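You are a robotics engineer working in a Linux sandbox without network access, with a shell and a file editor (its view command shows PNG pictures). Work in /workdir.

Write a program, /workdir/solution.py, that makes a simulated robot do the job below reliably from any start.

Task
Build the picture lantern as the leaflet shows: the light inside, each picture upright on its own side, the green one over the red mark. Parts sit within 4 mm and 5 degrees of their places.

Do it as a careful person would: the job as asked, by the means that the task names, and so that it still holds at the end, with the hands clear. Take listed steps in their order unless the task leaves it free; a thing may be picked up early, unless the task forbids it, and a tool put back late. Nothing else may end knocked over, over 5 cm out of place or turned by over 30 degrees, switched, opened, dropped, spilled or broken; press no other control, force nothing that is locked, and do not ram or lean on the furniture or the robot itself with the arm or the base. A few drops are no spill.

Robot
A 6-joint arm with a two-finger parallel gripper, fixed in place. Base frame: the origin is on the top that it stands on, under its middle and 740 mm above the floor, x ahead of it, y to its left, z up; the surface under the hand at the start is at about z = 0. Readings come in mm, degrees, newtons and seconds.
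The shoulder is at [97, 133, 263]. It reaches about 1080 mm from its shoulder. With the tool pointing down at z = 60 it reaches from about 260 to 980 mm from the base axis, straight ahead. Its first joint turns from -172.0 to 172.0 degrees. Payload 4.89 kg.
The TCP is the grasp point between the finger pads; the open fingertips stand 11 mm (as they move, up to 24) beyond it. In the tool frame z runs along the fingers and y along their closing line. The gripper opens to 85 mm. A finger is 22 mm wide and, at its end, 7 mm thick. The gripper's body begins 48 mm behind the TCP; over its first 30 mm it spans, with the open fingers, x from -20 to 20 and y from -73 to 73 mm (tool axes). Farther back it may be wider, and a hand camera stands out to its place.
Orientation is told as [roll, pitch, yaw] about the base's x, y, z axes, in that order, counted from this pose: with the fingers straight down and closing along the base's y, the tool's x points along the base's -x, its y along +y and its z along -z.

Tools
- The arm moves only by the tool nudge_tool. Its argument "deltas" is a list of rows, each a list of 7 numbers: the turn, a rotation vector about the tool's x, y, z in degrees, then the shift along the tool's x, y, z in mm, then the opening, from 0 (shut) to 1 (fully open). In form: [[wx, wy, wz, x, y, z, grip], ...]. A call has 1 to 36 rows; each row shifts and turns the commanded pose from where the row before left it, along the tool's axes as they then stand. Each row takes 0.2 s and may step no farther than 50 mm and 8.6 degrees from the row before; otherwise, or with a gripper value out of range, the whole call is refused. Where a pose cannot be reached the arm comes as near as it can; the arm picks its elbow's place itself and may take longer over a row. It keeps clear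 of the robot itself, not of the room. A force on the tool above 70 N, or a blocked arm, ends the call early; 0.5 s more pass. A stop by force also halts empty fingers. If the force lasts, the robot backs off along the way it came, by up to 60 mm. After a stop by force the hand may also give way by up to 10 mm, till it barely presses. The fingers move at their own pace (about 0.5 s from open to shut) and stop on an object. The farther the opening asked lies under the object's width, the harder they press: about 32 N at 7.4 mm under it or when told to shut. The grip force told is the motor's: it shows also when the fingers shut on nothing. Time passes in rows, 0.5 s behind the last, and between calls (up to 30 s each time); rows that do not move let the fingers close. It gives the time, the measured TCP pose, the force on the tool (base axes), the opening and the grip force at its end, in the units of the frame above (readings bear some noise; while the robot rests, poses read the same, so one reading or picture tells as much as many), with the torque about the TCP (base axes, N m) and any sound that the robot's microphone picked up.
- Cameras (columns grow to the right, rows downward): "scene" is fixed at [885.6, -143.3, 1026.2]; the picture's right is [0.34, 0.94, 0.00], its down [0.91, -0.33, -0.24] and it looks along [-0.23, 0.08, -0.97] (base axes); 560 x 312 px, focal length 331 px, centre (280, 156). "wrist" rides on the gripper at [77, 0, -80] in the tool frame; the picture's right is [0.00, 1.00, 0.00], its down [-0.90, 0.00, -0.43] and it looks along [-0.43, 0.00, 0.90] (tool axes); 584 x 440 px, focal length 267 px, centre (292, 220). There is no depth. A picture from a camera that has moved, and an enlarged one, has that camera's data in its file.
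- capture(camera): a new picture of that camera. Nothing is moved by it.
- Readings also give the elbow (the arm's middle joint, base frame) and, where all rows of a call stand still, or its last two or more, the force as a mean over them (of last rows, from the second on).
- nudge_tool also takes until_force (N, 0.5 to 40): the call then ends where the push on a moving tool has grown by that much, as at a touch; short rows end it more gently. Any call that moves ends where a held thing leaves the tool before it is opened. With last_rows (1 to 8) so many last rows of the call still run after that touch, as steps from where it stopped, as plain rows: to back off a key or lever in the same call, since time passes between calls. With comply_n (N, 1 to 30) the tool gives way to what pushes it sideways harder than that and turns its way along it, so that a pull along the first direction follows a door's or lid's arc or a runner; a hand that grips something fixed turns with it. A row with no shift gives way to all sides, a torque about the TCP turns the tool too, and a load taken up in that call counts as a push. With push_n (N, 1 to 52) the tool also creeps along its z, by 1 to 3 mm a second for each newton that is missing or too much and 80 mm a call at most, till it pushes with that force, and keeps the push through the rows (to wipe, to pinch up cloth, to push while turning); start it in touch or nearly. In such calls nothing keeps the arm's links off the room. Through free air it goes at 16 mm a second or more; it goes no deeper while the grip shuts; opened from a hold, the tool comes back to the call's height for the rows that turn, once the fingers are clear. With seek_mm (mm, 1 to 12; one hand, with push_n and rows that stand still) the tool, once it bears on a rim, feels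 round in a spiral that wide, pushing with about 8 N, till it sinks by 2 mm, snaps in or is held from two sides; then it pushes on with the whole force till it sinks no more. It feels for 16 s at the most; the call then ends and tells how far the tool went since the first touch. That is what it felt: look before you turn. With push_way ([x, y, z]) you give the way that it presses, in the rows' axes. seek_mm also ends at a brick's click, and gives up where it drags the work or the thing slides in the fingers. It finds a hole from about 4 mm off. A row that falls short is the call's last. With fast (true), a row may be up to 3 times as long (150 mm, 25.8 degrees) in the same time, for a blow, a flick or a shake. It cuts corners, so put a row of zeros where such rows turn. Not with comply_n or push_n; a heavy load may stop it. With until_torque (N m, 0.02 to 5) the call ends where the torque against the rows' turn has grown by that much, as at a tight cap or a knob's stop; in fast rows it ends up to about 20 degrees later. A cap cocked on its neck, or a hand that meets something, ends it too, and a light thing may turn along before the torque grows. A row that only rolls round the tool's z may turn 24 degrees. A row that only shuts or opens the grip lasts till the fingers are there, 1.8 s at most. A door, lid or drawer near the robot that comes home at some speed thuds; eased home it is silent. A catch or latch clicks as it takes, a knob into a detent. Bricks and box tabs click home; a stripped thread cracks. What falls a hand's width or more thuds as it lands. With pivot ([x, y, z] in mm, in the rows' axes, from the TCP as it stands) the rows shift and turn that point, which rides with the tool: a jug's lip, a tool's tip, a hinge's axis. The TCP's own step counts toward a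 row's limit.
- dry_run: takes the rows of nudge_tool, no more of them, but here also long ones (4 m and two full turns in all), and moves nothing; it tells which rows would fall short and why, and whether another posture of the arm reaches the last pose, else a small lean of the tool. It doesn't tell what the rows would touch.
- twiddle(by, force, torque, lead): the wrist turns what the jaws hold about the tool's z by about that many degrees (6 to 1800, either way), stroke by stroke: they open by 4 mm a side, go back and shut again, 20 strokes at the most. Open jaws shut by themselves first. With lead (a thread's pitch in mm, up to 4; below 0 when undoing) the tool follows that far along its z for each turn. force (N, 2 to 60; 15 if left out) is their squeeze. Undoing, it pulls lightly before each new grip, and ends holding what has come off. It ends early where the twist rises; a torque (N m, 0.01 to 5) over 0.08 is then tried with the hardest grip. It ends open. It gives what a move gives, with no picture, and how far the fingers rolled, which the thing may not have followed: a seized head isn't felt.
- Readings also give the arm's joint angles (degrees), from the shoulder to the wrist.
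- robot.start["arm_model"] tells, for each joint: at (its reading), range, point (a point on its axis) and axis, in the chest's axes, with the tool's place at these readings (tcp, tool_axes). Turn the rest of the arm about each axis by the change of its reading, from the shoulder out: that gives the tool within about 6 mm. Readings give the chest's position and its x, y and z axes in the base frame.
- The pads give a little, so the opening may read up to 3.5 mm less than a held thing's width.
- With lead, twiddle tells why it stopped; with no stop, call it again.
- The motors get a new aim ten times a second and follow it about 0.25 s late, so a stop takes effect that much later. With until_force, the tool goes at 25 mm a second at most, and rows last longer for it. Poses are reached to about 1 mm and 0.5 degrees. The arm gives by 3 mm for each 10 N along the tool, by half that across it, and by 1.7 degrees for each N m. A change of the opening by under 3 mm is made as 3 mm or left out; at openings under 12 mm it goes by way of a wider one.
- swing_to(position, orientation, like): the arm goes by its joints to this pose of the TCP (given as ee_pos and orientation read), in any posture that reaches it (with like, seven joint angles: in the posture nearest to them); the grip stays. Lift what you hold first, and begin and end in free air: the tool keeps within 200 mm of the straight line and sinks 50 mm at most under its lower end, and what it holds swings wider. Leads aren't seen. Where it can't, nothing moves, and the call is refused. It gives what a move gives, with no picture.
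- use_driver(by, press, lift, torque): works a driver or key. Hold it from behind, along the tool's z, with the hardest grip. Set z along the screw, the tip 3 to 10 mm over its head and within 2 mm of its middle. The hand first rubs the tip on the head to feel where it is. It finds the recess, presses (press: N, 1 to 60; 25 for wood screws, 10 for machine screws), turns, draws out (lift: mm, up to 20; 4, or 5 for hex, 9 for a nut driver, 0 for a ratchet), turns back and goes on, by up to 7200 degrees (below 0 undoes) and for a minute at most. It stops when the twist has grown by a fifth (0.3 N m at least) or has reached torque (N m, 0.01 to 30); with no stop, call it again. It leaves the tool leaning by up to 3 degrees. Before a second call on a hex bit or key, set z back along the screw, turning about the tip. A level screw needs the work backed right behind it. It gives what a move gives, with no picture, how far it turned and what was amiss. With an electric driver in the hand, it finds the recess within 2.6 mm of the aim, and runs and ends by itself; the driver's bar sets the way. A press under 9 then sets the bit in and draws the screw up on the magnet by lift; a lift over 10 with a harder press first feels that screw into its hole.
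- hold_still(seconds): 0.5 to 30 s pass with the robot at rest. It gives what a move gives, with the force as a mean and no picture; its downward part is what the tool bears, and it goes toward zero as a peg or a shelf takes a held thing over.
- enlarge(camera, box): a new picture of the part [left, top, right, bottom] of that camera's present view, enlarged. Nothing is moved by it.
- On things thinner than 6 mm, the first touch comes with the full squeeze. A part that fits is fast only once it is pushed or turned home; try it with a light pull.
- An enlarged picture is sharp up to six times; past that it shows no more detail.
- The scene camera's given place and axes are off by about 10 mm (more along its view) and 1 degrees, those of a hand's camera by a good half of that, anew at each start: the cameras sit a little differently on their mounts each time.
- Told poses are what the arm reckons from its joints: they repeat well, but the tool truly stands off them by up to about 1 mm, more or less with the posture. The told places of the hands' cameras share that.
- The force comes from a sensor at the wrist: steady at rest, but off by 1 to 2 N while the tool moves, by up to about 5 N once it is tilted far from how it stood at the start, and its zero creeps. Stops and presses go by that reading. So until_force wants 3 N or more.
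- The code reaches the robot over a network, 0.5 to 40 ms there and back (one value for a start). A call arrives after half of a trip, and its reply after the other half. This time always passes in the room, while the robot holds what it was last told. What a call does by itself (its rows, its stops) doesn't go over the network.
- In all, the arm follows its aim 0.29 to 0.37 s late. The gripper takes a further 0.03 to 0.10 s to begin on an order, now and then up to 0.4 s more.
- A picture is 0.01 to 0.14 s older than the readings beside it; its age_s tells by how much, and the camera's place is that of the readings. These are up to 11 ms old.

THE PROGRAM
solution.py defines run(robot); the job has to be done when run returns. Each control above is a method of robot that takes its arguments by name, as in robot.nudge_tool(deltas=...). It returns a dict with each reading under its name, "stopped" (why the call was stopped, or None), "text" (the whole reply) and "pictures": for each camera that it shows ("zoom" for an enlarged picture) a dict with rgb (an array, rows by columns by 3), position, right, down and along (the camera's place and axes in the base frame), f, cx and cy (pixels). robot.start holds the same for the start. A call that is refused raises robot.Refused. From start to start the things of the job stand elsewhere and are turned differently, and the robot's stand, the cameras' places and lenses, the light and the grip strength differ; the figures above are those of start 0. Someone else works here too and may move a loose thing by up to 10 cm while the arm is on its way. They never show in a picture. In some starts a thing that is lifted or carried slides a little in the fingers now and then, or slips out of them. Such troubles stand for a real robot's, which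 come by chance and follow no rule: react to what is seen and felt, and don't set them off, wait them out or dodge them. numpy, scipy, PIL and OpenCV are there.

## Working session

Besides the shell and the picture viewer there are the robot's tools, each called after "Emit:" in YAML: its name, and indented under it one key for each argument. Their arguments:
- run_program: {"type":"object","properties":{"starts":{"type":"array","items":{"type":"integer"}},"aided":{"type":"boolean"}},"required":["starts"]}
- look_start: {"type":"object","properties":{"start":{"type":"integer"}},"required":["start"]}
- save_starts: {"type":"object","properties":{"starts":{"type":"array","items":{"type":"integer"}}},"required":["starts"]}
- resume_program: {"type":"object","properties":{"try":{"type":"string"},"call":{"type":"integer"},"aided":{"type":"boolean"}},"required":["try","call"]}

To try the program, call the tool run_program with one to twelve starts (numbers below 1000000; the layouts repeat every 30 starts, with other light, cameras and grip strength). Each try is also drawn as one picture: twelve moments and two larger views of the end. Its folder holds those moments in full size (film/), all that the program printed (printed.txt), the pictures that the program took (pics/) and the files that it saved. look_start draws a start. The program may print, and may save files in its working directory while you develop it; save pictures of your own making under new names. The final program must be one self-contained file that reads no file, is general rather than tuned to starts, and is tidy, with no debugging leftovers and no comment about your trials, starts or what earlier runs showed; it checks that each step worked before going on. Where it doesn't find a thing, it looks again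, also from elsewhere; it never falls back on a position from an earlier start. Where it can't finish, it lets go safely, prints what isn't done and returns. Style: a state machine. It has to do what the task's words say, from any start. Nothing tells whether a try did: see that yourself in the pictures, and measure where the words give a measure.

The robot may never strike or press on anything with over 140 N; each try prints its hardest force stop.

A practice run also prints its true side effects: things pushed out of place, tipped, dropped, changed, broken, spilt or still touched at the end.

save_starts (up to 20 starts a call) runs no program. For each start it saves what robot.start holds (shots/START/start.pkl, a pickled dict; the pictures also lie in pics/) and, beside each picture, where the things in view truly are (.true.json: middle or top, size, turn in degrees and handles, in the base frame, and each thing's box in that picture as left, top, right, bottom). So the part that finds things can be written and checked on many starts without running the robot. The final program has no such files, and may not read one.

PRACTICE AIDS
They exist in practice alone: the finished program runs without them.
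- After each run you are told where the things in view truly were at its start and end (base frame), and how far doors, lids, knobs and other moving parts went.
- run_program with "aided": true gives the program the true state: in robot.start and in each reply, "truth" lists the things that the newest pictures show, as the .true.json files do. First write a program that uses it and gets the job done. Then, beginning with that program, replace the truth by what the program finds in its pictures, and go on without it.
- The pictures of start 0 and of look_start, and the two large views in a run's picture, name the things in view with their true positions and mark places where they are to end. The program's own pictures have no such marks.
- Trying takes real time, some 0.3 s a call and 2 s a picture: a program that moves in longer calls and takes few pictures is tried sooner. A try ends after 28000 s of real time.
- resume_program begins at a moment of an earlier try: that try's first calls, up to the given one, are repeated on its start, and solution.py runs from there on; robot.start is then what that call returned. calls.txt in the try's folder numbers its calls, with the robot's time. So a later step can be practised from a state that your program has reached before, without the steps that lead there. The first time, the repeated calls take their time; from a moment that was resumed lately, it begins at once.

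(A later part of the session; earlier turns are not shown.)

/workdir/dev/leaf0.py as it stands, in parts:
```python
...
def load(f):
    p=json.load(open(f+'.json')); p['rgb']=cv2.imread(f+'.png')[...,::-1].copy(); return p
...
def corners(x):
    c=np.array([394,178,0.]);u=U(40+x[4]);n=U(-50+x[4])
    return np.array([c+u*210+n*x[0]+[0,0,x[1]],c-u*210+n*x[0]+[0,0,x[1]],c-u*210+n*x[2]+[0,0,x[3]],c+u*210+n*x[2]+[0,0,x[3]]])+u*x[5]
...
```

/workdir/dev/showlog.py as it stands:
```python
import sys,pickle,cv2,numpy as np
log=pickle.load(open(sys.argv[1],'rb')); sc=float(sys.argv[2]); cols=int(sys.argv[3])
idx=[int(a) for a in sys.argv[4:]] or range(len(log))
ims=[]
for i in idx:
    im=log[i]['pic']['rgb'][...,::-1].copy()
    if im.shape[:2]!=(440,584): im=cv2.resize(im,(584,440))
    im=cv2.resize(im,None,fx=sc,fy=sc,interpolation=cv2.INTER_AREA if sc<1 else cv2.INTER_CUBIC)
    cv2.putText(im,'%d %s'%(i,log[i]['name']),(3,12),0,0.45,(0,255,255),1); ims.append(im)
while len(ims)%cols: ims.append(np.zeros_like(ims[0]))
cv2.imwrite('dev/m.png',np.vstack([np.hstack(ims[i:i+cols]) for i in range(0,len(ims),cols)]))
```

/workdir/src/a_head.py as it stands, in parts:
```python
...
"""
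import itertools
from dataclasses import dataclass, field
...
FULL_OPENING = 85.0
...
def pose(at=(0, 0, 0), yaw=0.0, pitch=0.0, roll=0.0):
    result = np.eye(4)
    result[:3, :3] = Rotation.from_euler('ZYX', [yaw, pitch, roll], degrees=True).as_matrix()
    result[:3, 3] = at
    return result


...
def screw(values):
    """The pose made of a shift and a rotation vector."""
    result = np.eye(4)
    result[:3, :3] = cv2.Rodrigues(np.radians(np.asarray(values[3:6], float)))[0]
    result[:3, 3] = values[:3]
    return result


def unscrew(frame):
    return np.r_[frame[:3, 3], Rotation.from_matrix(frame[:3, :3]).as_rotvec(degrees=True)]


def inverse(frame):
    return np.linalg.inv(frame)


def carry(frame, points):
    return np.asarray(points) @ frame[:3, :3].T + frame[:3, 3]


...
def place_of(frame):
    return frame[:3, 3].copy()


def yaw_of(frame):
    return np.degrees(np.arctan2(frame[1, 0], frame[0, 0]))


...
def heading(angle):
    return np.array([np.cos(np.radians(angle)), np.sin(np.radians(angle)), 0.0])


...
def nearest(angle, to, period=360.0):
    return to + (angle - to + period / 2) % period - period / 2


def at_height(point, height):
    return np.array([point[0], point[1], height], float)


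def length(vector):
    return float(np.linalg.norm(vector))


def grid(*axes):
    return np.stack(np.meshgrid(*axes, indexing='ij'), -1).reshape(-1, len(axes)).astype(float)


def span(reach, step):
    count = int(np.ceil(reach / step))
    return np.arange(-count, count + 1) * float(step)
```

View /workdir/dev/m.png

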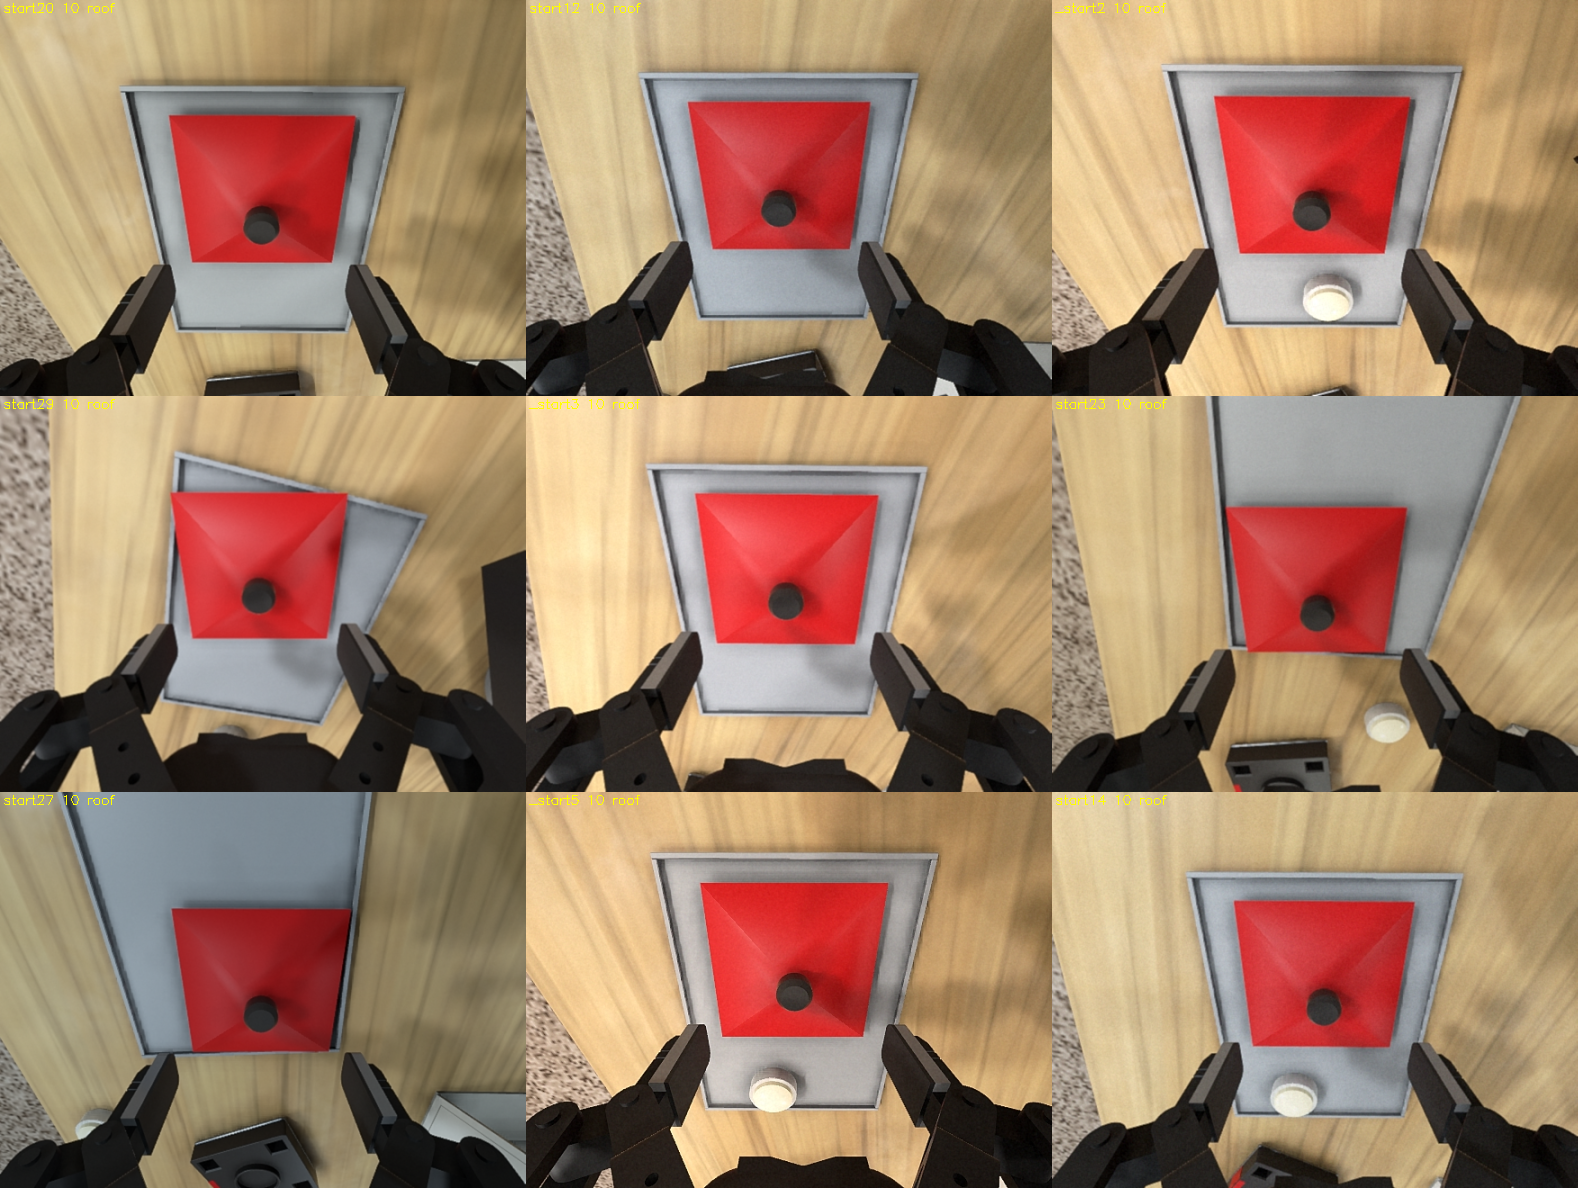

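```bash
cd /workdir && python3 -c "
import pickle
l=pickle.load(open('runs/007_start0/log.pkl','rb'))
print([(i,e['name']) for i,e in enumerate(l)])
l=pickle.load(open('runs/009_start12/log.pkl','rb'))
print([(i,e['name']) for i,e in enumerate(l)]); print(l[3]['last'].keys() if hasattr(l[3]['last'],'keys') else l[3]['last']); print({k:v for k,v in l[3]['pic'].items() if k!='rgb'})
"; python3 dev/showlog.py runs/007_start0/log.pkl 0.55 5
```

```text
[(0, 'puck light'), (1, 'puck light'), (2, 'puck light'), (3, 'grooved post'), (4, 'grooved post'), (5, 'grooved post'), (6, 'grooved post'), (7, 'grooved post'), (8, 'grooved post'), (9, 'grooved post'), (10, 'grooved post'), (11, 'grooved post'), (12, 'grooved post'), (13, 'grooved post'), (14, 'grooved post'), (15, 'picture panel'), (16, 'picture panel'), (17, 'picture panel'), (18, 'picture panel'), (19, 'picture panel'), (20, 'picture panel'), (21, 'picture panel'), (22, 'picture panel'), (23, 'picture panel'), (24, 'picture panel'), (25, 'picture panel'), (26, 'picture panel'), (27, 'lantern roof'), (28, 'lantern roof'), (29, 'lantern roof'), (30, 'lantern roof'), (31, 'lantern roof'), (32, 'lantern roof')]
[(0, 'puck light'), (1, 'puck light'), (2, 'puck light'), (3, 'puck light'), (4, 'lantern base'), (5, 'puck light'), (6, 'grooved post'), (7, 'grooved post'), (8, 'lantern base'), (9, 'grooved post'), (10, 'grooved post'), (11, 'grooved post'), (12, 'lantern base'), (13, 'grooved post'), (14, 'grooved post'), (15, 'grooved post'), (16, 'lantern base'), (17, 'grooved post'), (18, 'grooved post'), (19, 'grooved post'), (20, 'lantern base'), (21, 'grooved post'), (22, 'picture panel'), (23, 'picture panel'), (24, 'lantern base'), (25, 'picture panel'), (26, 'picture panel'), (27, 'picture panel'), (28, 'lantern base'),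 (29, 'picture panel'), (30, 'picture panel'), (31, 'picture panel'), (32, 'lantern base'), (33, 'picture panel'), (34, 'picture panel'), (35, 'picture panel'), (36, 'lantern base'), (37, 'picture panel'), (38, 'lantern roof'), (39, 'lantern roof'), (40, 'lantern roof'), (41, 'lantern base'), (42, 'lantern roof')]
dict_keys(['stopped', 'text', 'clock', 'ee_pos', 'orientation', 'force', 'torque', 'opening', 'gripper_force', 'joint angles', 'elbow', "joints allow a turn about the tool's z of", 'chest position', 'chest axes', 'stopped in row 2', 'truth'])
{'position': array([ 792.3, -157.4,  130.8]), 'right': array([-0.7614, -0.6471, -0.0382]), 'down': array([-0.5661,  0.6349,  0.5258]), 'along': array([-0.3159,  0.422 , -0.8497]), 'f': 266.9, 'cx': 292.0, 'cy': 220.0, 'age_s': 0.115}
```

View /workdir/dev/m.png

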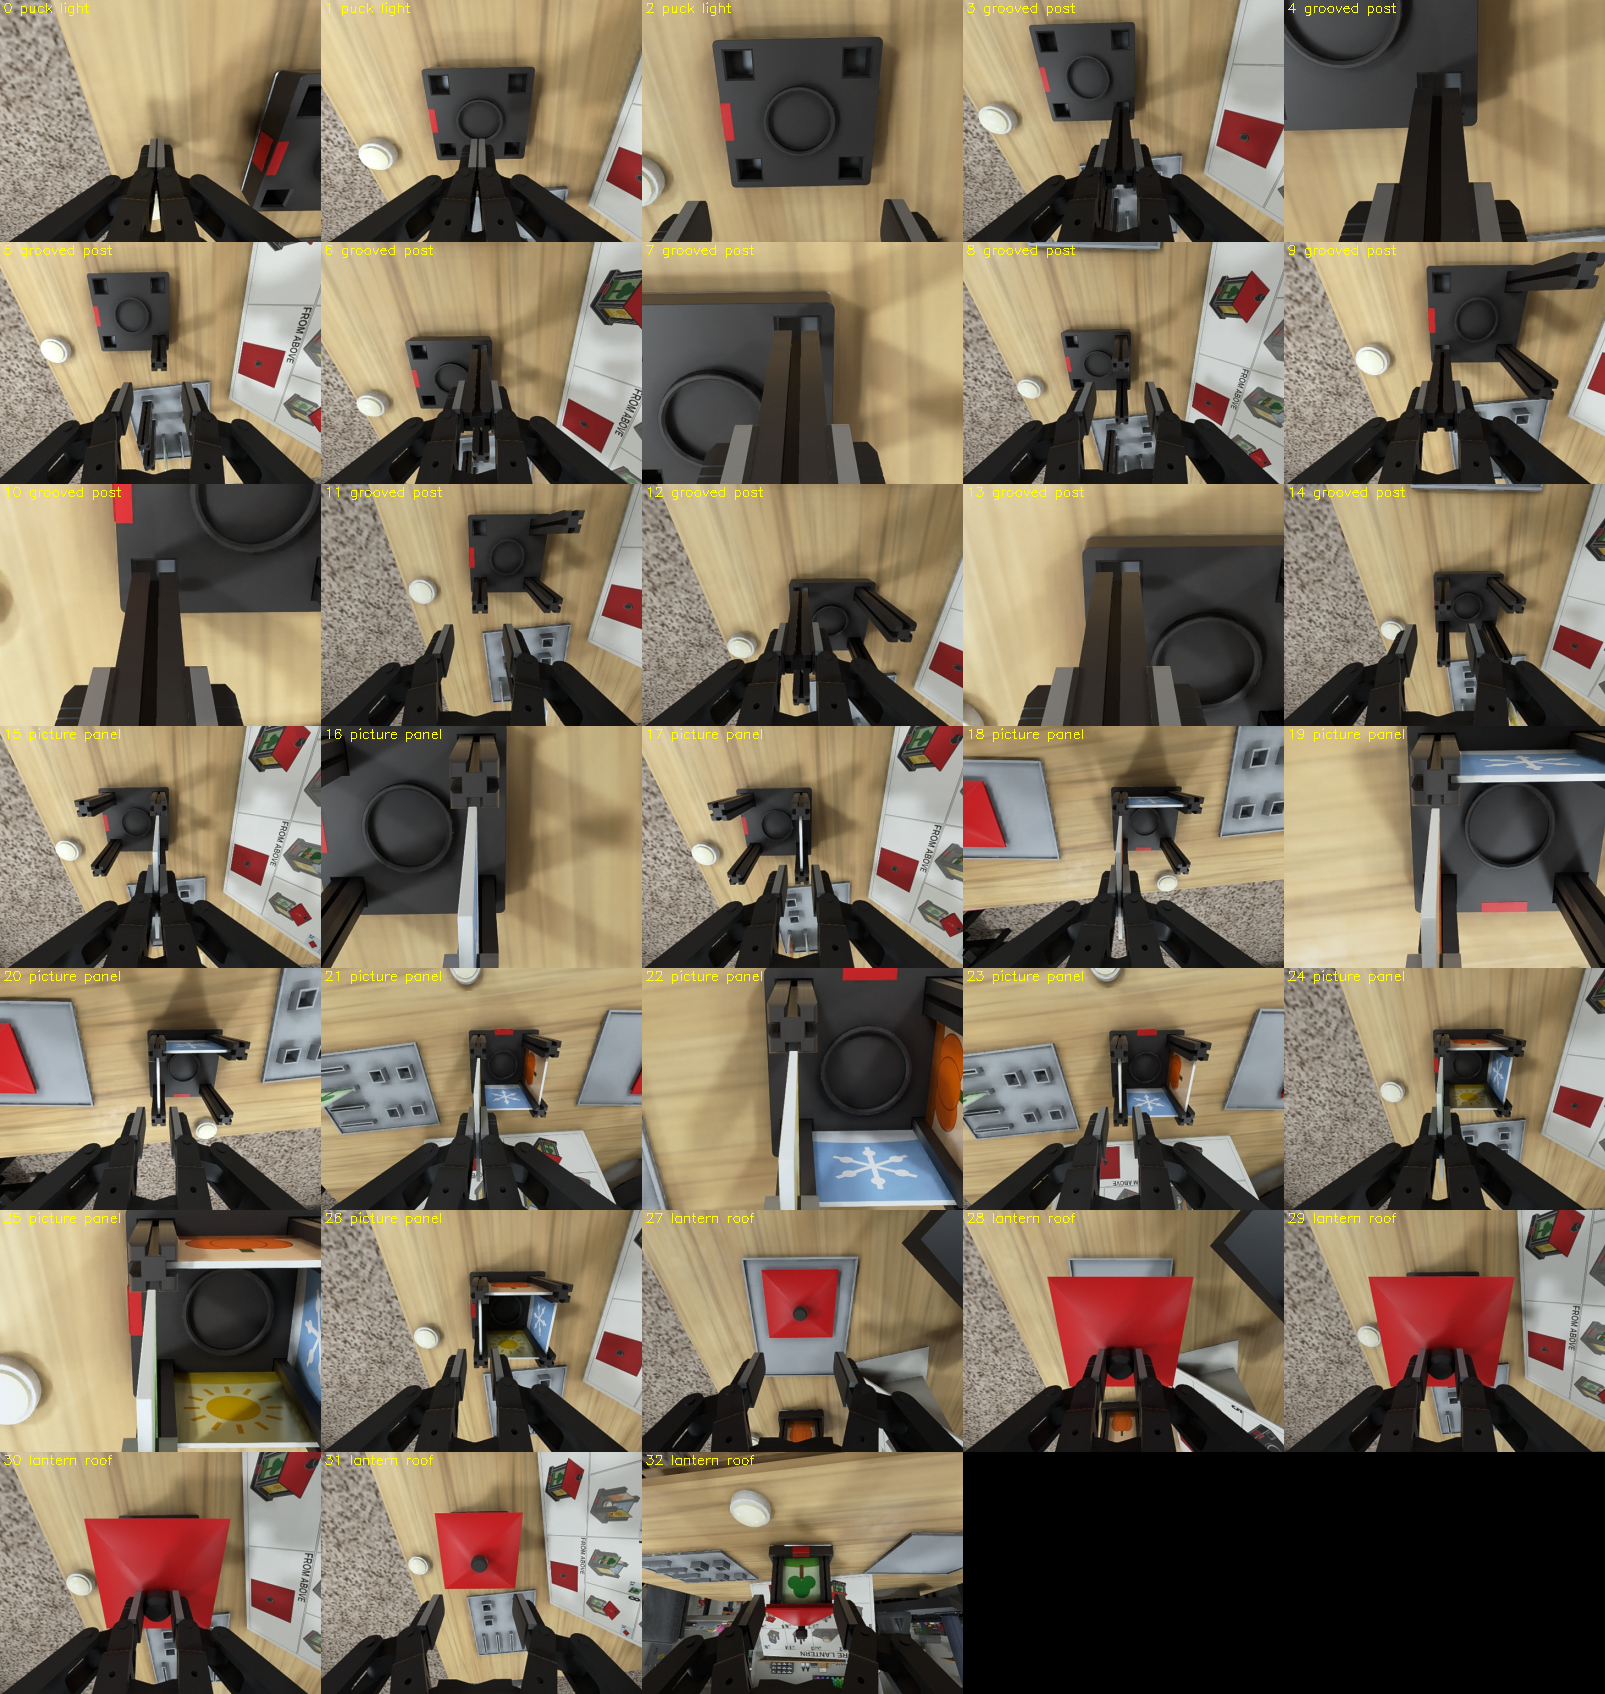

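```bash
cd /workdir && python3 - <<'E'
import pickle,cv2,numpy as np
ims=[]
for f,idx in (('007_start0',(3,9,15,18,21,24)),('009_start12',(1,3,7,11,23,27))):
    l=pickle.load(open('runs/%s/log.pkl'%f,'rb'))
    for i in idx:
        im=l[i]['pic']['rgb'][100:440,222:362,::-1]
        im=(255*(im/255.)**0.7).astype(np.uint8)
        ims.append(cv2.resize(im,None,fx=2,fy=2,interpolation=cv2.INTER_CUBIC))
cv2.imwrite('dev/m.png',np.vstack([np.hstack(ims[:6]),np.hstack(ims[6:])]))
E
```

```text
(no output)
```

View /workdir/dev/m.png

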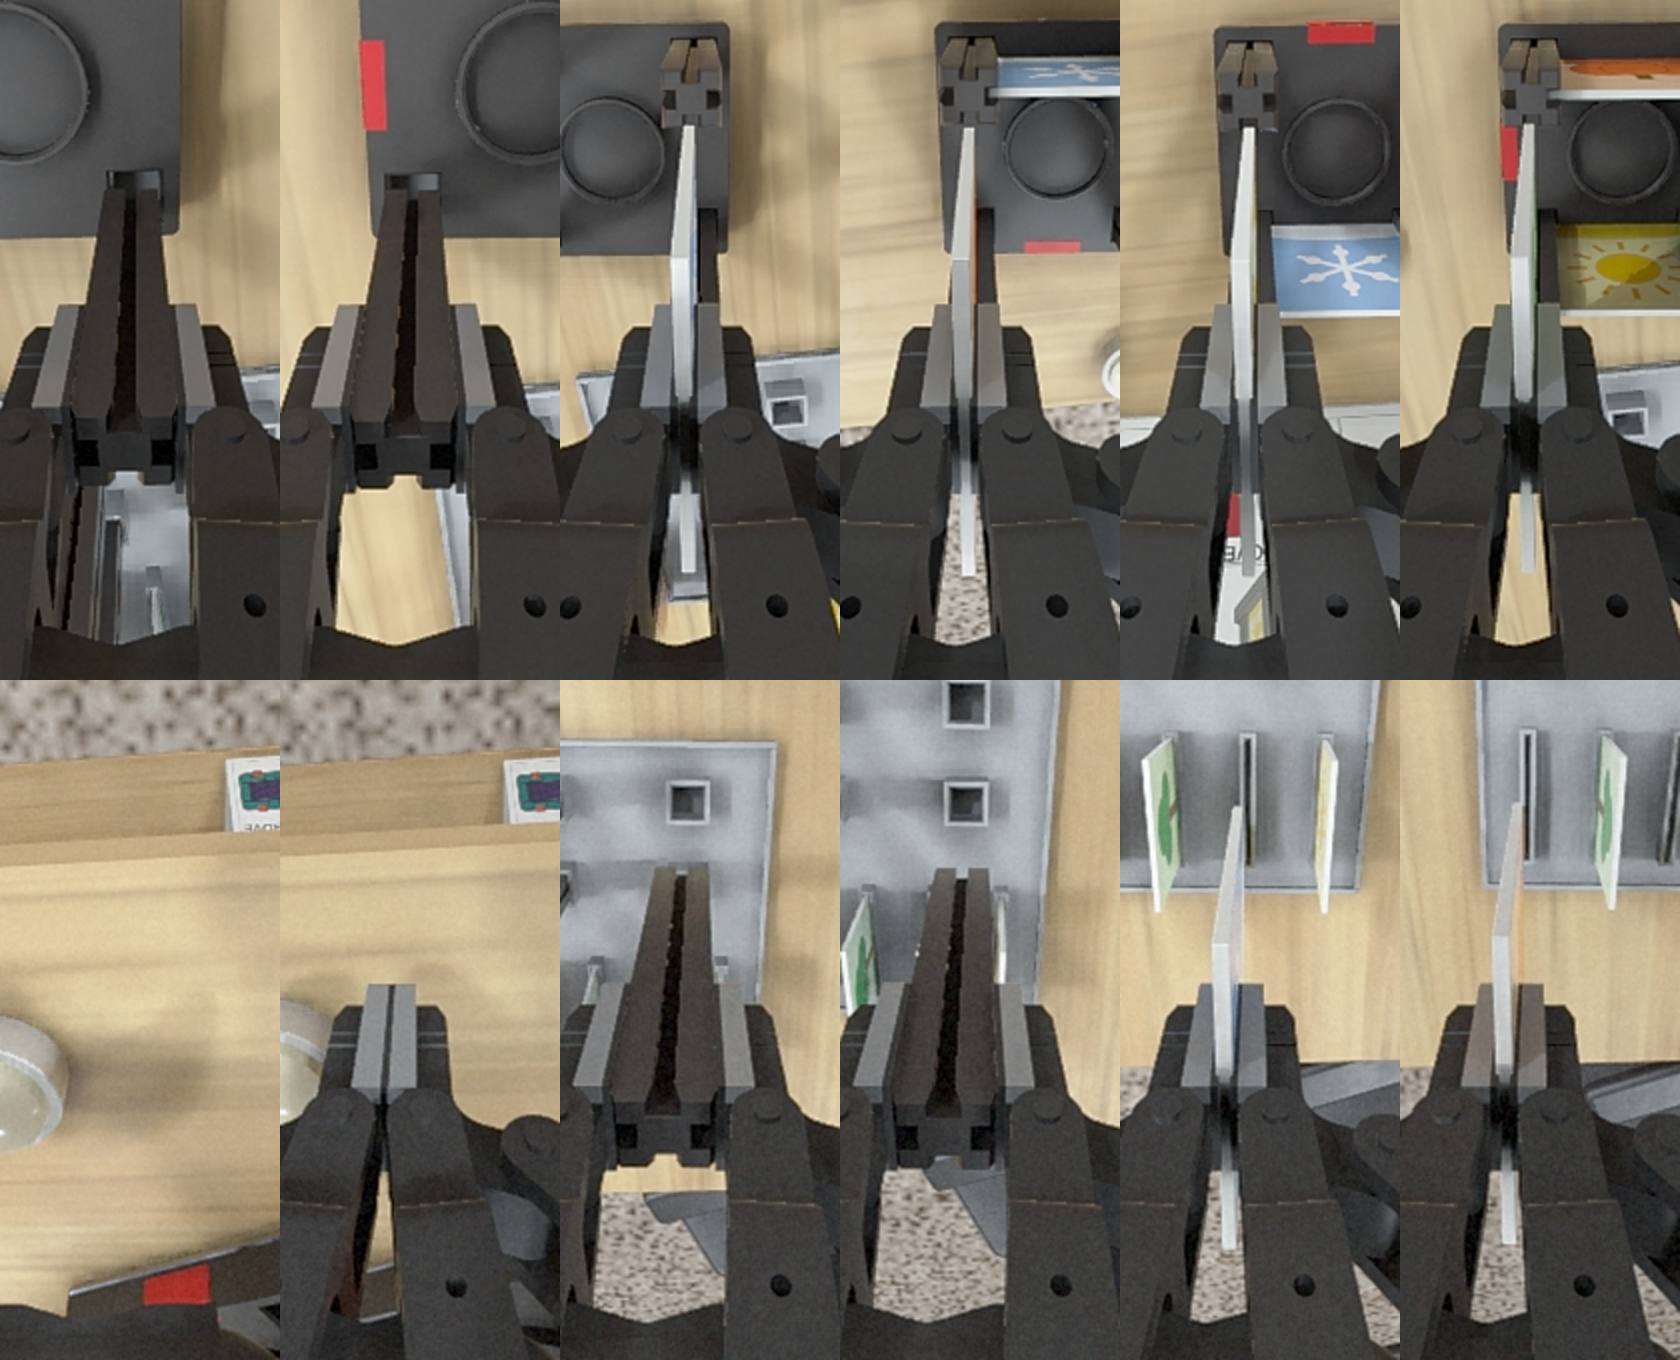

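```bash
cd /workdir && cat > src/c_vision.py <<'E'


# ------------------------------------------------------------------ vision

DARK, RED, GREY, WHITE = np.array([[-1, 0, 0], [1, -1, 0], [-1, 0, 1], [0, 0, 1]], np.float32)


def block(half_x, half_y, low, high):
    return grid((-half_x, half_x), (-half_y, half_y), (low, high))


def circle(radius, height, count=36):
    return np.array([at_height(radius * heading(angle), height) for angle in np.arange(count) * 360 / count])


def border(half_x, half_y, height, margin=0.0, count=4):
    """Points along a rectangle's sides, set out from them by the margin."""
    shares = np.linspace(-0.75, 0.75, count)
    return np.vstack([grid((-half_x - margin, half_x + margin), shares * half_y, (height,)),
                      grid(shares * half_x, (-half_y - margin, half_y + margin), (height,))])


def fingertip_reach(opening):
    return float(np.interp(opening, (20, 50, 70, FULL_OPENING), (25, 21, 16, 11)))


def hand_solids(opening, margin=0.0):
    """Convex pieces that cover the gripper, in the tool frame."""
    inner, tip = opening / 2 - margin, fingertip_reach(opening) + margin
    solids = [block(38, 45, -100, -62 + margin)]
    for side in (-1, 1):
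        pad = grid((-12, 12), (inner, opening / 2 + 9 + margin), (tip, tip - 40))
        links = np.vstack([grid((-14, 14), (inner + 5, opening / 2 + 21 + margin), (tip - 18,)),
                           grid((-20, 20), (inner + 2, opening / 2 + 33 + margin), (tip - 44,)),
                           grid((-20, 20), (5, 75), (-65,))])
        solids += [pad * (1, side, 1), links * (1, side, 1)]
    return solids


@dataclass
class Shape:
    """A convex outline, the colour weights in which it stands out, and pairs of points on and beside it."""
    corners: np.ndarray
    tone: np.ndarray
    inner: np.ndarray = None
    outer: np.ndarray = None
    contrast: float = 0.4
    period: float = 90.0
    sunk: bool = False


@dataclass
class Match:
    """A fitted pose, the share of the outline that was in view, and the share of that which lay on an edge."""
    frame: np.ndarray
    seen: float
    support: float

    def holds(self, support=0.6, seen=0.4):
        return self.support >= support and self.seen >= seen


class View:
    """A picture with its camera and a mask of the pixels that nothing known hides."""

    def __init__(self, picture, mount=np.eye(4)):
        self.rgb = picture['rgb'].astype(np.float32)
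        self.told = pose(picture['position'])
        axes = np.column_stack([picture[name] for name in ('right', 'down', 'along')])
        self.told[:3, :3] = Rotation.from_matrix(axes).as_matrix()
        self.camera = self.told @ mount
        self.focal = picture['f']
        self.centre = np.array([picture['cx'], picture['cy']]) - 0.5
        self.free = np.pad(np.ones(np.subtract(self.rgb.shape[:2], 4), np.uint8), 2)

    def project(self, points, camera=None):
        local = carry(inverse(self.camera if camera is None else camera), points)
        return self.centre + self.focal * local[..., :2] / np.maximum(local[..., 2:], 1.0)

    def behind(self, solids):
        """The same view with these convex things masked."""
        other = copy.copy(self)
        other.free = self.free.copy()
        for solid in solids:
            hull = cv2.convexHull(np.int32(np.clip(self.project(solid), -30000, 30000)))
            cv2.fillConvexPoly(other.free, hull, 0)
        return other

    def pick(self, image, pixels):
        rows = np.clip(np.rint(pixels[..., 1]), 0, image.shape[0] - 1).astype(np.intp)
        columns = np.clip(np.rint(pixels[..., 0]), 0, image.shape[1] - 1).astype(np.intp)
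        return image[rows, columns]

    def shows(self, points):
        return self.pick(self.free, self.project(points)) > 0

    def colours(self, points):
        """Logarithmic colours, whose differences don't depend on exposure or cast."""
        return np.log(self.pick(cv2.blur(self.rgb, (3, 3)), self.project(points)) + 8)

    def scores(self, shape, frame, shifts):
        """From -1 to 1: how well the shape stands out at this pose, for each shift of it."""
        image = np.log(cv2.blur(self.rgb, (3, 3)) + 8) @ shape.tone
        image[self.free == 0] = np.nan
        inner, outer = (self.pick(image, self.project(carry(frame, points) + shifts[:, None]))
                        for points in (shape.inner, shape.outer))
        votes = np.clip((inner - outer) / shape.contrast, -1, 1)
        return np.nansum(votes, 1) / np.maximum(np.isfinite(votes).sum(1), 0.7 * len(shape.inner))

    def search(self, shape, around, reach, step, yaws, count=3):
        """The best distinct poses of a shape within reach of a point, each with its score."""
        shifts = grid(span(reach, step), span(reach, step), (0,))
        shifts = shifts[np.linalg.norm(shifts, axis=1) <= reach + step / 2]
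        table = np.array([self.scores(shape, pose(around, yaw), shifts) for yaw in yaws])
        found = []
        for _ in range(count):
            near_best = np.argwhere(table >= table.max() - 0.02)
            turn, index = np.unravel_index(table.argmax(), table.shape)
            ties = near_best[np.linalg.norm(shifts[near_best[:, 1]] - shifts[index], axis=1) < 3 * step]
            yaw = np.mean(nearest(np.asarray(yaws)[ties[:, 0]], yaws[turn], shape.period))
            found.append((table.max(), pose(around + shifts[ties[:, 1]].mean(0), yaw)))
            table[:, np.linalg.norm(shifts - shifts[index], axis=1) < 4 * step] = -1
        return found

    def outline(self, shape, frame):
        """Points of the shape along its silhouette, with their outward directions in the picture."""
        pixels = self.project(carry(frame, shape.corners))
        ring = cv2.convexHull(np.float32(pixels), returnPoints=False).ravel()
        low = shape.corners[:, 2] == shape.corners[:, 2].min()
        points, normals = [], []
        for first, second in zip(ring, np.roll(ring, -1)):
            side = pixels[second] - pixels[first]
            if (shape.sunk and low[first] and low[second]) or length(side) < 1:
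                continue
            normal = np.array([side[1], -side[0]]) / length(side)
            normal *= np.sign(normal @ (pixels[first] - pixels.mean(0)))
            count = int(np.clip(length(side) / 4, 1, 24))
            for share in 0.04 + 0.92 * (np.arange(count) + 0.5) / count:
                points.append(shape.corners[first] + share * (shape.corners[second] - shape.corners[first]))
                normals.append(normal)
        return np.reshape(points, (-1, 3)), np.reshape(normals, (-1, 2))

    def trace(self, shape, frame, reach):
        """Looks across the silhouette, up to reach pixels, for the shape's edge."""
        points, normals = self.outline(shape, frame)
        pixels = self.project(carry(frame, points))
        offsets = span(reach + 1, 0.5)
        across = pixels[:, None] + normals[:, None] * offsets[:, None]
        patch = across[:, :, None] + (normals[:, ::-1] * (1, -1))[:, None, None] * span(1, 1)[:, None]
        profile = map_coordinates(self.rgb @ shape.tone, (patch[..., 1], patch[..., 0]), order=1, mode='nearest')
        fall = -2 * gaussian_filter1d(profile.mean(2), 2.0, axis=1, order=1, mode='nearest')
        peaks = (fall[:, 1:-1] >= fall[:, :-2]) & (fall[:, 1:-1] > fall[:, 2:]) & (fall[:, 1:-1] > 2.5)
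        peaks &= self.pick(self.free, across[:, 1:-1]) > 0
        merit = np.where(peaks, np.sqrt(np.abs(fall[:, 1:-1])) * np.exp(-0.7 * (offsets[1:-1] / reach) ** 2), 0)
        best = merit.argmax(1) + 1
        before, peak, after = (fall[np.arange(len(points)), best + step] for step in (-1, 0, 1))
        offset = offsets[best] + 0.25 * (before - after) / np.minimum(before - 2 * peak + after, -1e-6)
        shown = self.pick(self.free, pixels) > 0
        found = shown & peaks.any(1)
        edge = pixels + normals * offset[:, None]
        return Edges(self, points[found], edge[found], normals[found], shown.sum(), len(points))

    def scale_at(self, frame):
        """Pixels to the mm."""
        return self.focal / length(place_of(frame) - place_of(self.camera))


@dataclass
class Edges:
    """Points of a shape and the edge pixels found for them in one view."""
    view: View
    points: np.ndarray
    pixels: np.ndarray
    normals: np.ndarray
    shown: int
    total: int

    def misses(self, frame, camera=None):
        return ((self.view.project(carry(frame, self.points), camera) - self.pixels) * self.normals).sum(1)


def narrowing(first, last=2.5):
    """Search ranges that shrink from the first to the last."""
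    return np.geomspace(max(first, last), last, 2 + int(np.log2(max(first / last, 1)) * 1.5))


def robust_solution(misses, start, reach):
    return least_squares(misses, start, loss='cauchy', f_scale=max(0.5, reach / 5), xtol=1e-4, ftol=1e-4).x


def fit(view, shape, guess, spread, error, pivot=None, slack=1.5):
    """Fits a pose to the edges in a view.

    spread gives the freedom of its three shifts and three turns about the pivot, error how far off
    the outline may lie at first.
    """
    pivot = guess if pivot is None else pivot
    spread, rest = np.asarray(spread, float), inverse(pivot) @ guess
    free = np.eye(6)[spread > 0] * spread

    def frame_for(values):
        return pivot @ screw(values @ free) @ rest

    values = np.zeros(len(free))
    for reach in narrowing(error * view.scale_at(guess)):
        edges = view.trace(shape, frame_for(values), reach)
        values = robust_solution(lambda v: np.r_[edges.misses(frame_for(v)), 0.5 * v], values, reach)
    frame = frame_for(values)
    on_edge = np.sum(np.abs(edges.misses(frame)) < slack)
    return Match(frame, edges.shown / max(edges.total, 1), on_edge / max(edges.shown, 1))


def calibrate(views, shape, frame):
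    """The camera's true seat on its mount and a flat thing's pose, from several views of that thing."""
    mount_spread = np.array([6, 6, 6, 1, 1, 1.0])
    flat = np.eye(6)[[0, 1, 5]]
    values = np.zeros(9)
    for reach in narrowing(4 * views[0].scale_at(frame)):
        for view in views:
            view.camera = view.told @ screw(values[:6])
        ...
E
sed -i 's/^import itertools/import copy\nimport itertools/' src/a_head.py
python3 - <<'E'
s=open('/workdir/src/c_vision.py').read()
i=s.index('def calibrate')
s=s[:i]+'''def calibrate(views, shape, frames):
    """How the camera sits on its mount, from several views of one thing that stands on the table.

    frames holds the thing's pose as each view shows it. Gives the mount and the thing's Match.
    """
    spread = np.array([6, 6, 6, 1, 1, 1])
    flat = np.eye(6)[[0, 1, 5]]
    traced = [view.trace(shape, frame, 12) for view, frame in zip(views, frames)]
    values = np.zeros(9)

    def misses(v):
        frame, mount = frames[0] @ screw(v[6:] @ flat), screw(v[:6])
        return np.concatenate([edges.misses(frame, edges.view.told @ mount) for edges in traced] + [0.5 * v[:6] / spread])

    for reach in (40, 8, 4, 3):
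        values = robust_solution(misses, values, reach)
        frame, mount = frames[0] @ screw(values[6:] @ flat), screw(values[:6])
        for view in views:
            view.camera = view.told @ mount
        traced = [view.trace(shape, frame, min(reach, 8)) for view in views]
    support = min(np.sum(np.abs(edges.misses(frame)) < 2) / max(edges.shown, 1) for edges in traced)
    return mount, Match(frame, min(edges.shown / edges.total for edges in traced), support)
'''
open('/workdir/src/c_vision.py','w').write(s)
E
cat > dev/load.py <<'E'
import pickle,glob,json,time,sys,os
G={}
for f in sorted(glob.glob('/workdir/src/*.py')):
    exec(compile(open(f).read(),f,'exec'),globals())
np.set_printoptions(precision=2,suppress=True,linewidth=200)
LOGS={int(f.split('start')[1]):f for f in ['runs/010_start20']+['runs/011_start%d'%s for s in (12,2,29,3,23,27,5,14)]}
def getlog(s): return pickle.load(open('/workdir/'+LOGS[s]+'/log.pkl','rb'))
def T(tr,n): return [t for t in tr if t['name']==n]
def tpose(t,z=None):
    return pose(at_height(t['centre'],t['foot_top_z'][0] if z is None else z),t['yaw'])
def wview(e,mount=np.eye(4),margin=1.5):
    return View(e['pic'],mount).behind([carry(e['tool'],s) for s in hand_solids(e['opening'],margin)])
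def draw(view,items,sc=1,mask=True):
    im=view.rgb[...,::-1].copy()
    if mask: im[view.free==0]=im[view.free==0]*0.75+np.array([60,0,30])
    im=cv2.resize(np.uint8(np.clip(im,0,255)),None,fx=sc,fy=sc,interpolation=cv2.INTER_CUBIC)
    for shape,fr in items:
        pts,_=view.outline(shape,fr)
        for p in view.project(carry(fr,pts)):
            cv2.circle(im,tuple(int(v) for v in np.clip((p+.5)*sc,-9999,9999)),1 if sc>1 else 0,(0,255,0),-1)
    return im
def save(ims,cols,name='m'):
    h=max(i.shape[0] for i in ims); w=max(i.shape[1] for i in ims)
    ims=[cv2.copyMakeBorder(i,0,h-i.shape[0],0,w-i.shape[1],0) for i in ims]
    while len(ims)%cols: ims.append(np.zeros_like(ims[0]))
    cv2.imwrite('/workdir/dev/%s.png'%name,np.vstack([np.hstack(ims[i:i+cols]) for i in range(0,len(ims),cols)]))
E
cat > dev/t1.py <<'E'
exec(open('dev/load.py').read())
BASE=Shape(block(63,63,0,26),DARK,border(63,63,26,-10),border(63,63,12,16),0.6,90,True)
K={}; ims=[]
for s in LOGS:
    log=getlog(s); t=time.time()
    tb=tpose(T(log[2]['truth'],'lantern base')[0])
    v=wview(log[2],margin=8)
    c=v.search(BASE,place_of(tb)+[100,50,0],400,10,np.arange(0,90,15))
    m=fit(v,BASE,c[0][1],(20,20,0,0,0,15),15)
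    print(s,[round(x[0],2) for x in c],unscrew(inverse(tb)@m.frame),m.seen,round(m.support,2),round(time.time()-t,2))
    vs=[wview(e,margin=8) for e in log[3:7]]; fr=[]
    for v in vs:
        c=v.search(BASE,place_of(m.frame),60,5,yaw_of(m.frame)+span(10,5),1)
        mm=fit(v,BASE,c[0][1],(20,20,10,2,2,15),12); fr.append(mm.frame)
    fr[0]=fr[0]
    base=pose(at_height(place_of(fr[0]),0),yaw_of(fr[0]))
    mount,M=calibrate(vs,BASE,fr)
    print('   ',unscrew(mount),unscrew(inverse(tb)@M.frame),M.seen,M.support,round(time.time()-t,2))
    K[s]=mount
E
python3 dev/t1.py
```

```text
20 [np.float64(1.0), np.float64(0.7), np.float64(0.65)] [-1.24 12.13  0.    0.    0.    0.07] 1.0 0.94 0.07
    [ 3.85 -8.92 -3.72 -0.14 -0.82  0.75] [-1.04  1.12  0.3  -0.05  0.28 -1.05] 1.0 0.85 0.29
12 [np.float64(0.99), np.float64(0.67), np.float64(0.66)] [ 9.26 -8.37  0.    0.    0.   -0.9 ] 1.0 0.94 0.07
    [ 5.41  1.03 -0.42  0.22  2.23 -8.72] [ 1.53 -0.15 -4.88 -1.79  5.2   9.08] 1.0 0.4479166666666667 0.29
2 [np.float64(1.0), np.float64(0.69), np.float64(0.65)] [ 2.84 -4.08  0.    0.    0.    0.22] 1.0 0.94 0.06
    [ 1.33 -0.53  0.73 -0.78  0.39 -0.94] [ 0.69 -0.28  3.8  -0.19  0.63  1.18] 1.0 0.71875 0.24
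29 [np.float64(0.98), np.float64(0.67), np.float64(0.63)] [ 3.93 -9.21  0.    0.    0.   -0.69] 1.0 0.83 0.07
    [  4.63   1.84   4.93  -0.93   4.95 -25.65] [ -3.     6.3  -15.5   -0.38   0.13  25.06] 1.0 0.28125 0.29
3 [np.float64(1.0), np.float64(0.7), np.float64(0.67)] [ 2.65 -1.81  0.    0.    0.    0.25] 1.0 0.94 0.06
    [ 34.34  16.01   7.73   2.12 -11.25  16.66] [ -0.13  -0.    -5.57  -0.91   5.66 -20.59] 1.0 0.475 0.29
23 [np.float64(0.98), np.float64(0.7), np.float64(0.66)] [6.23 5.17 0.   0.   0.   0.06] 1.0 0.94 0.07
    [-1.88 -8.35 -3.09 -0.4   0.3   0.06] [ 0.98  0.9  -6.28 -0.42 -0.24 -0.  ] 1.0 0.4270833333333333 0.26
27 [np.float64(1.0), np.float64(0.75), np.float64(0.63)] [5.59 8.72 0.   0.   0.   0.64] 1.0 0.94 0.06
    [ -1.12 -24.06 -11.18  -3.29   0.46   3.69] [-2.54  0.54  3.12 -3.33  8.11 -2.92] 1.0 0.34523809523809523 0.28
5 [np.float64(0.99), np.float64(0.71), np.float64(0.69)] [-5.93 -4.03  0.    0.    0.   -0.31] 1.0 0.94 0.06
    [-2.71  3.71  2.18 -0.25 -0.31  0.5 ] [-0.72  1.03 -5.38 -0.03  0.26 -0.93] 1.0 0.4270833333333333 0.27
14 [np.float64(1.0), np.float64(0.71), np.float64(0.64)] [-11.29   1.56   0.     0.     0.    -0.25] 1.0 0.94 0.07
    [ 24.08  -3.18  -1.23  -0.06 -10.07  20.11] [ -0.58  -0.96  -6.56  -0.19   0.36 -22.64] 1.0 0.625 0.29
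```

```bash
cd /workdir && python3 - <<'E'
s=open('/workdir/src/c_vision.py').read()
s=s.replace("""    values = np.zeros(9)

""","""    guess = upright(frames[0])
    values = np.zeros(9)

""").replace("frames[0] @ screw","guess @ screw")
open('/workdir/src/c_vision.py','w').write(s)
s=open('/workdir/src/a_head.py').read()
s=s.replace("def length(","""def upright(frame, height=0.0):
    return pose(at_height(place_of(frame), height), yaw_of(frame))


def length(""")
open('/workdir/src/a_head.py','w').write(s)
E
cat > dev/t1.py <<'E'
exec(open('dev/load.py').read())
BASE=Shape(block(63,63,0,26),DARK,border(63,63,26,-10),border(63,63,12,16),0.6,90,True)
K={}; ims=[]
for s in LOGS:
    log=getlog(s); t=time.time()
    tb=tpose(T(log[2]['truth'],'lantern base')[0])
    v=wview(log[2],margin=8)
    c=v.search(BASE,place_of(tb)+[100,50,0],400,10,np.arange(0,90,15))
    m=fit(v,BASE,c[0][1],(20,20,0,0,0,15),15)
    vs=[wview(e,margin=8) for e in log[3:7]]; fr=[]
    for v in vs:
        c=v.search(BASE,place_of(m.frame),60,5,yaw_of(m.frame)+span(10,5),1)
        mm=fit(v,BASE,c[0][1],(20,20,10,2,2,15),12); fr.append(mm.frame)
        if s in (29,3,14): ims.append(draw(v,[(BASE,mm.frame)])); print(round(c[0][0],2),unscrew(inverse(tb)@c[0][1]),unscrew(inverse(tb)@mm.frame),mm.support)
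    mount,M=calibrate(vs,BASE,fr)
    print(s,'   ',unscrew(mount),unscrew(inverse(tb)@M.frame),M.seen,M.support,round(time.time()-t,2))
    K[s]=mount
save([cv2.resize(i,None,fx=.7,fy=.7) for i in ims],4)
E
python3 dev/t1.py
```

```text
20     [ 3.78 -9.44 -3.46 -0.24 -0.85  1.12] [-1.    1.09  0.    0.    0.   -1.4 ] 1.0 0.85 0.31
12     [-1.45 20.5  -0.46  3.79  1.9   1.39] [ 0.99 -0.84  0.    0.    0.   -1.59] 1.0 0.5833333333333334 0.29
2     [ 1.36  0.51  4.47 -0.15  0.27 -0.37] [ 0.67 -0.34  0.    0.    0.    0.62] 1.0 0.8875 0.26
1.0 [ 3.04 -8.73  0.    0.    0.   -0.24] [  2.63  -2.89 -15.44  -0.4    0.04  -0.25] 0.9746835443037974
1.0 [-10.9    2.38   0.     0.     0.    -1.69] [-11.35   1.31   1.39  -3.02   7.67  -2.12] 0.6585365853658537
1.0 [-2.62 14.68  0.    0.    0.   -0.69] [-6.66 19.58 -0.53  2.42 19.36  0.88] 0.6375
1.0 [-6.01  1.26  0.    0.    0.   -0.69] [ -9.5   -3.09 -12.66  -0.1    0.16  -0.23] 0.90625
29     [  2.96   9.13 -12.62  -0.04   0.14  -0.46] [-0.47  0.18  0.    0.    0.    0.22] 1.0 0.8987341772151899 0.34
1.0 [ 1.9  -2.64  0.    0.    0.   -0.86] [ 1.03 -1.69 -5.69  0.12  5.7   0.  ] 0.7974683544303798
1.0 [-4.44  3.12  0.    0.    0.   -1.89] [-11.52   3.56  12.31   0.19  -0.24   0.06] 0.6041666666666666
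1.0 [0.42 6.92 0.   0.   0.   0.25] [-0.28 -0.17 -7.18 -0.    0.09  0.01] 0.9
1.0 [-0.78  3.51  0.    0.    0.    0.25] [  2.24   7.24  10.66   4.59 -12.85  -2.48] 0.6835443037974683
3     [21.95  7.72 -4.47  0.1  -7.87 16.32] [  0.65  -1.08   0.     0.     0.   -18.08] 1.0 0.375 0.3
23     [-1.48 -5.51 -9.16 -0.26  0.29 -0.57] [1.03 0.97 0.   0.   0.   0.58] 1.0 0.925 0.24
27     [ 1.62 -9.62 -9.73 -0.23  0.05  0.8 ] [-1.42  0.91  0.    0.    0.   -0.03] 1.0 0.8125 0.26
5     [-2.2   8.28 -2.36  0.28 -0.44  0.55] [-0.65  0.99  0.    0.    0.   -1.02] 1.0 0.9166666666666666 0.28
1.0 [-7.5   5.96  0.    0.    0.   -0.8 ] [-7.02  5.91 -6.53 -0.12  0.39 -0.15] 0.9367088607594937
1.0 [ 1.59 10.29  0.    0.    0.   -3.11] [ 4.37  6.62  1.3  -2.59  9.37 -2.27] 0.7317073170731707
1.0 [ 5.04 -0.69  0.    0.    0.   -0.67] [ 5.63 -7.76 -6.47 -0.08 -0.38 -0.1 ] 0.8734177215189873
1.0 [ 4.42 10.62  0.    0.    0.   -1.58] [ 8.7   9.03  6.32 -0.33 -5.05 -0.13] 0.6770833333333334
14     [-3.15 -3.24 -9.02  0.07 -0.66 -0.32] [-0.65 -0.96  0.    0.    0.   -0.13] 1.0 0.8860759493670886 0.29
```

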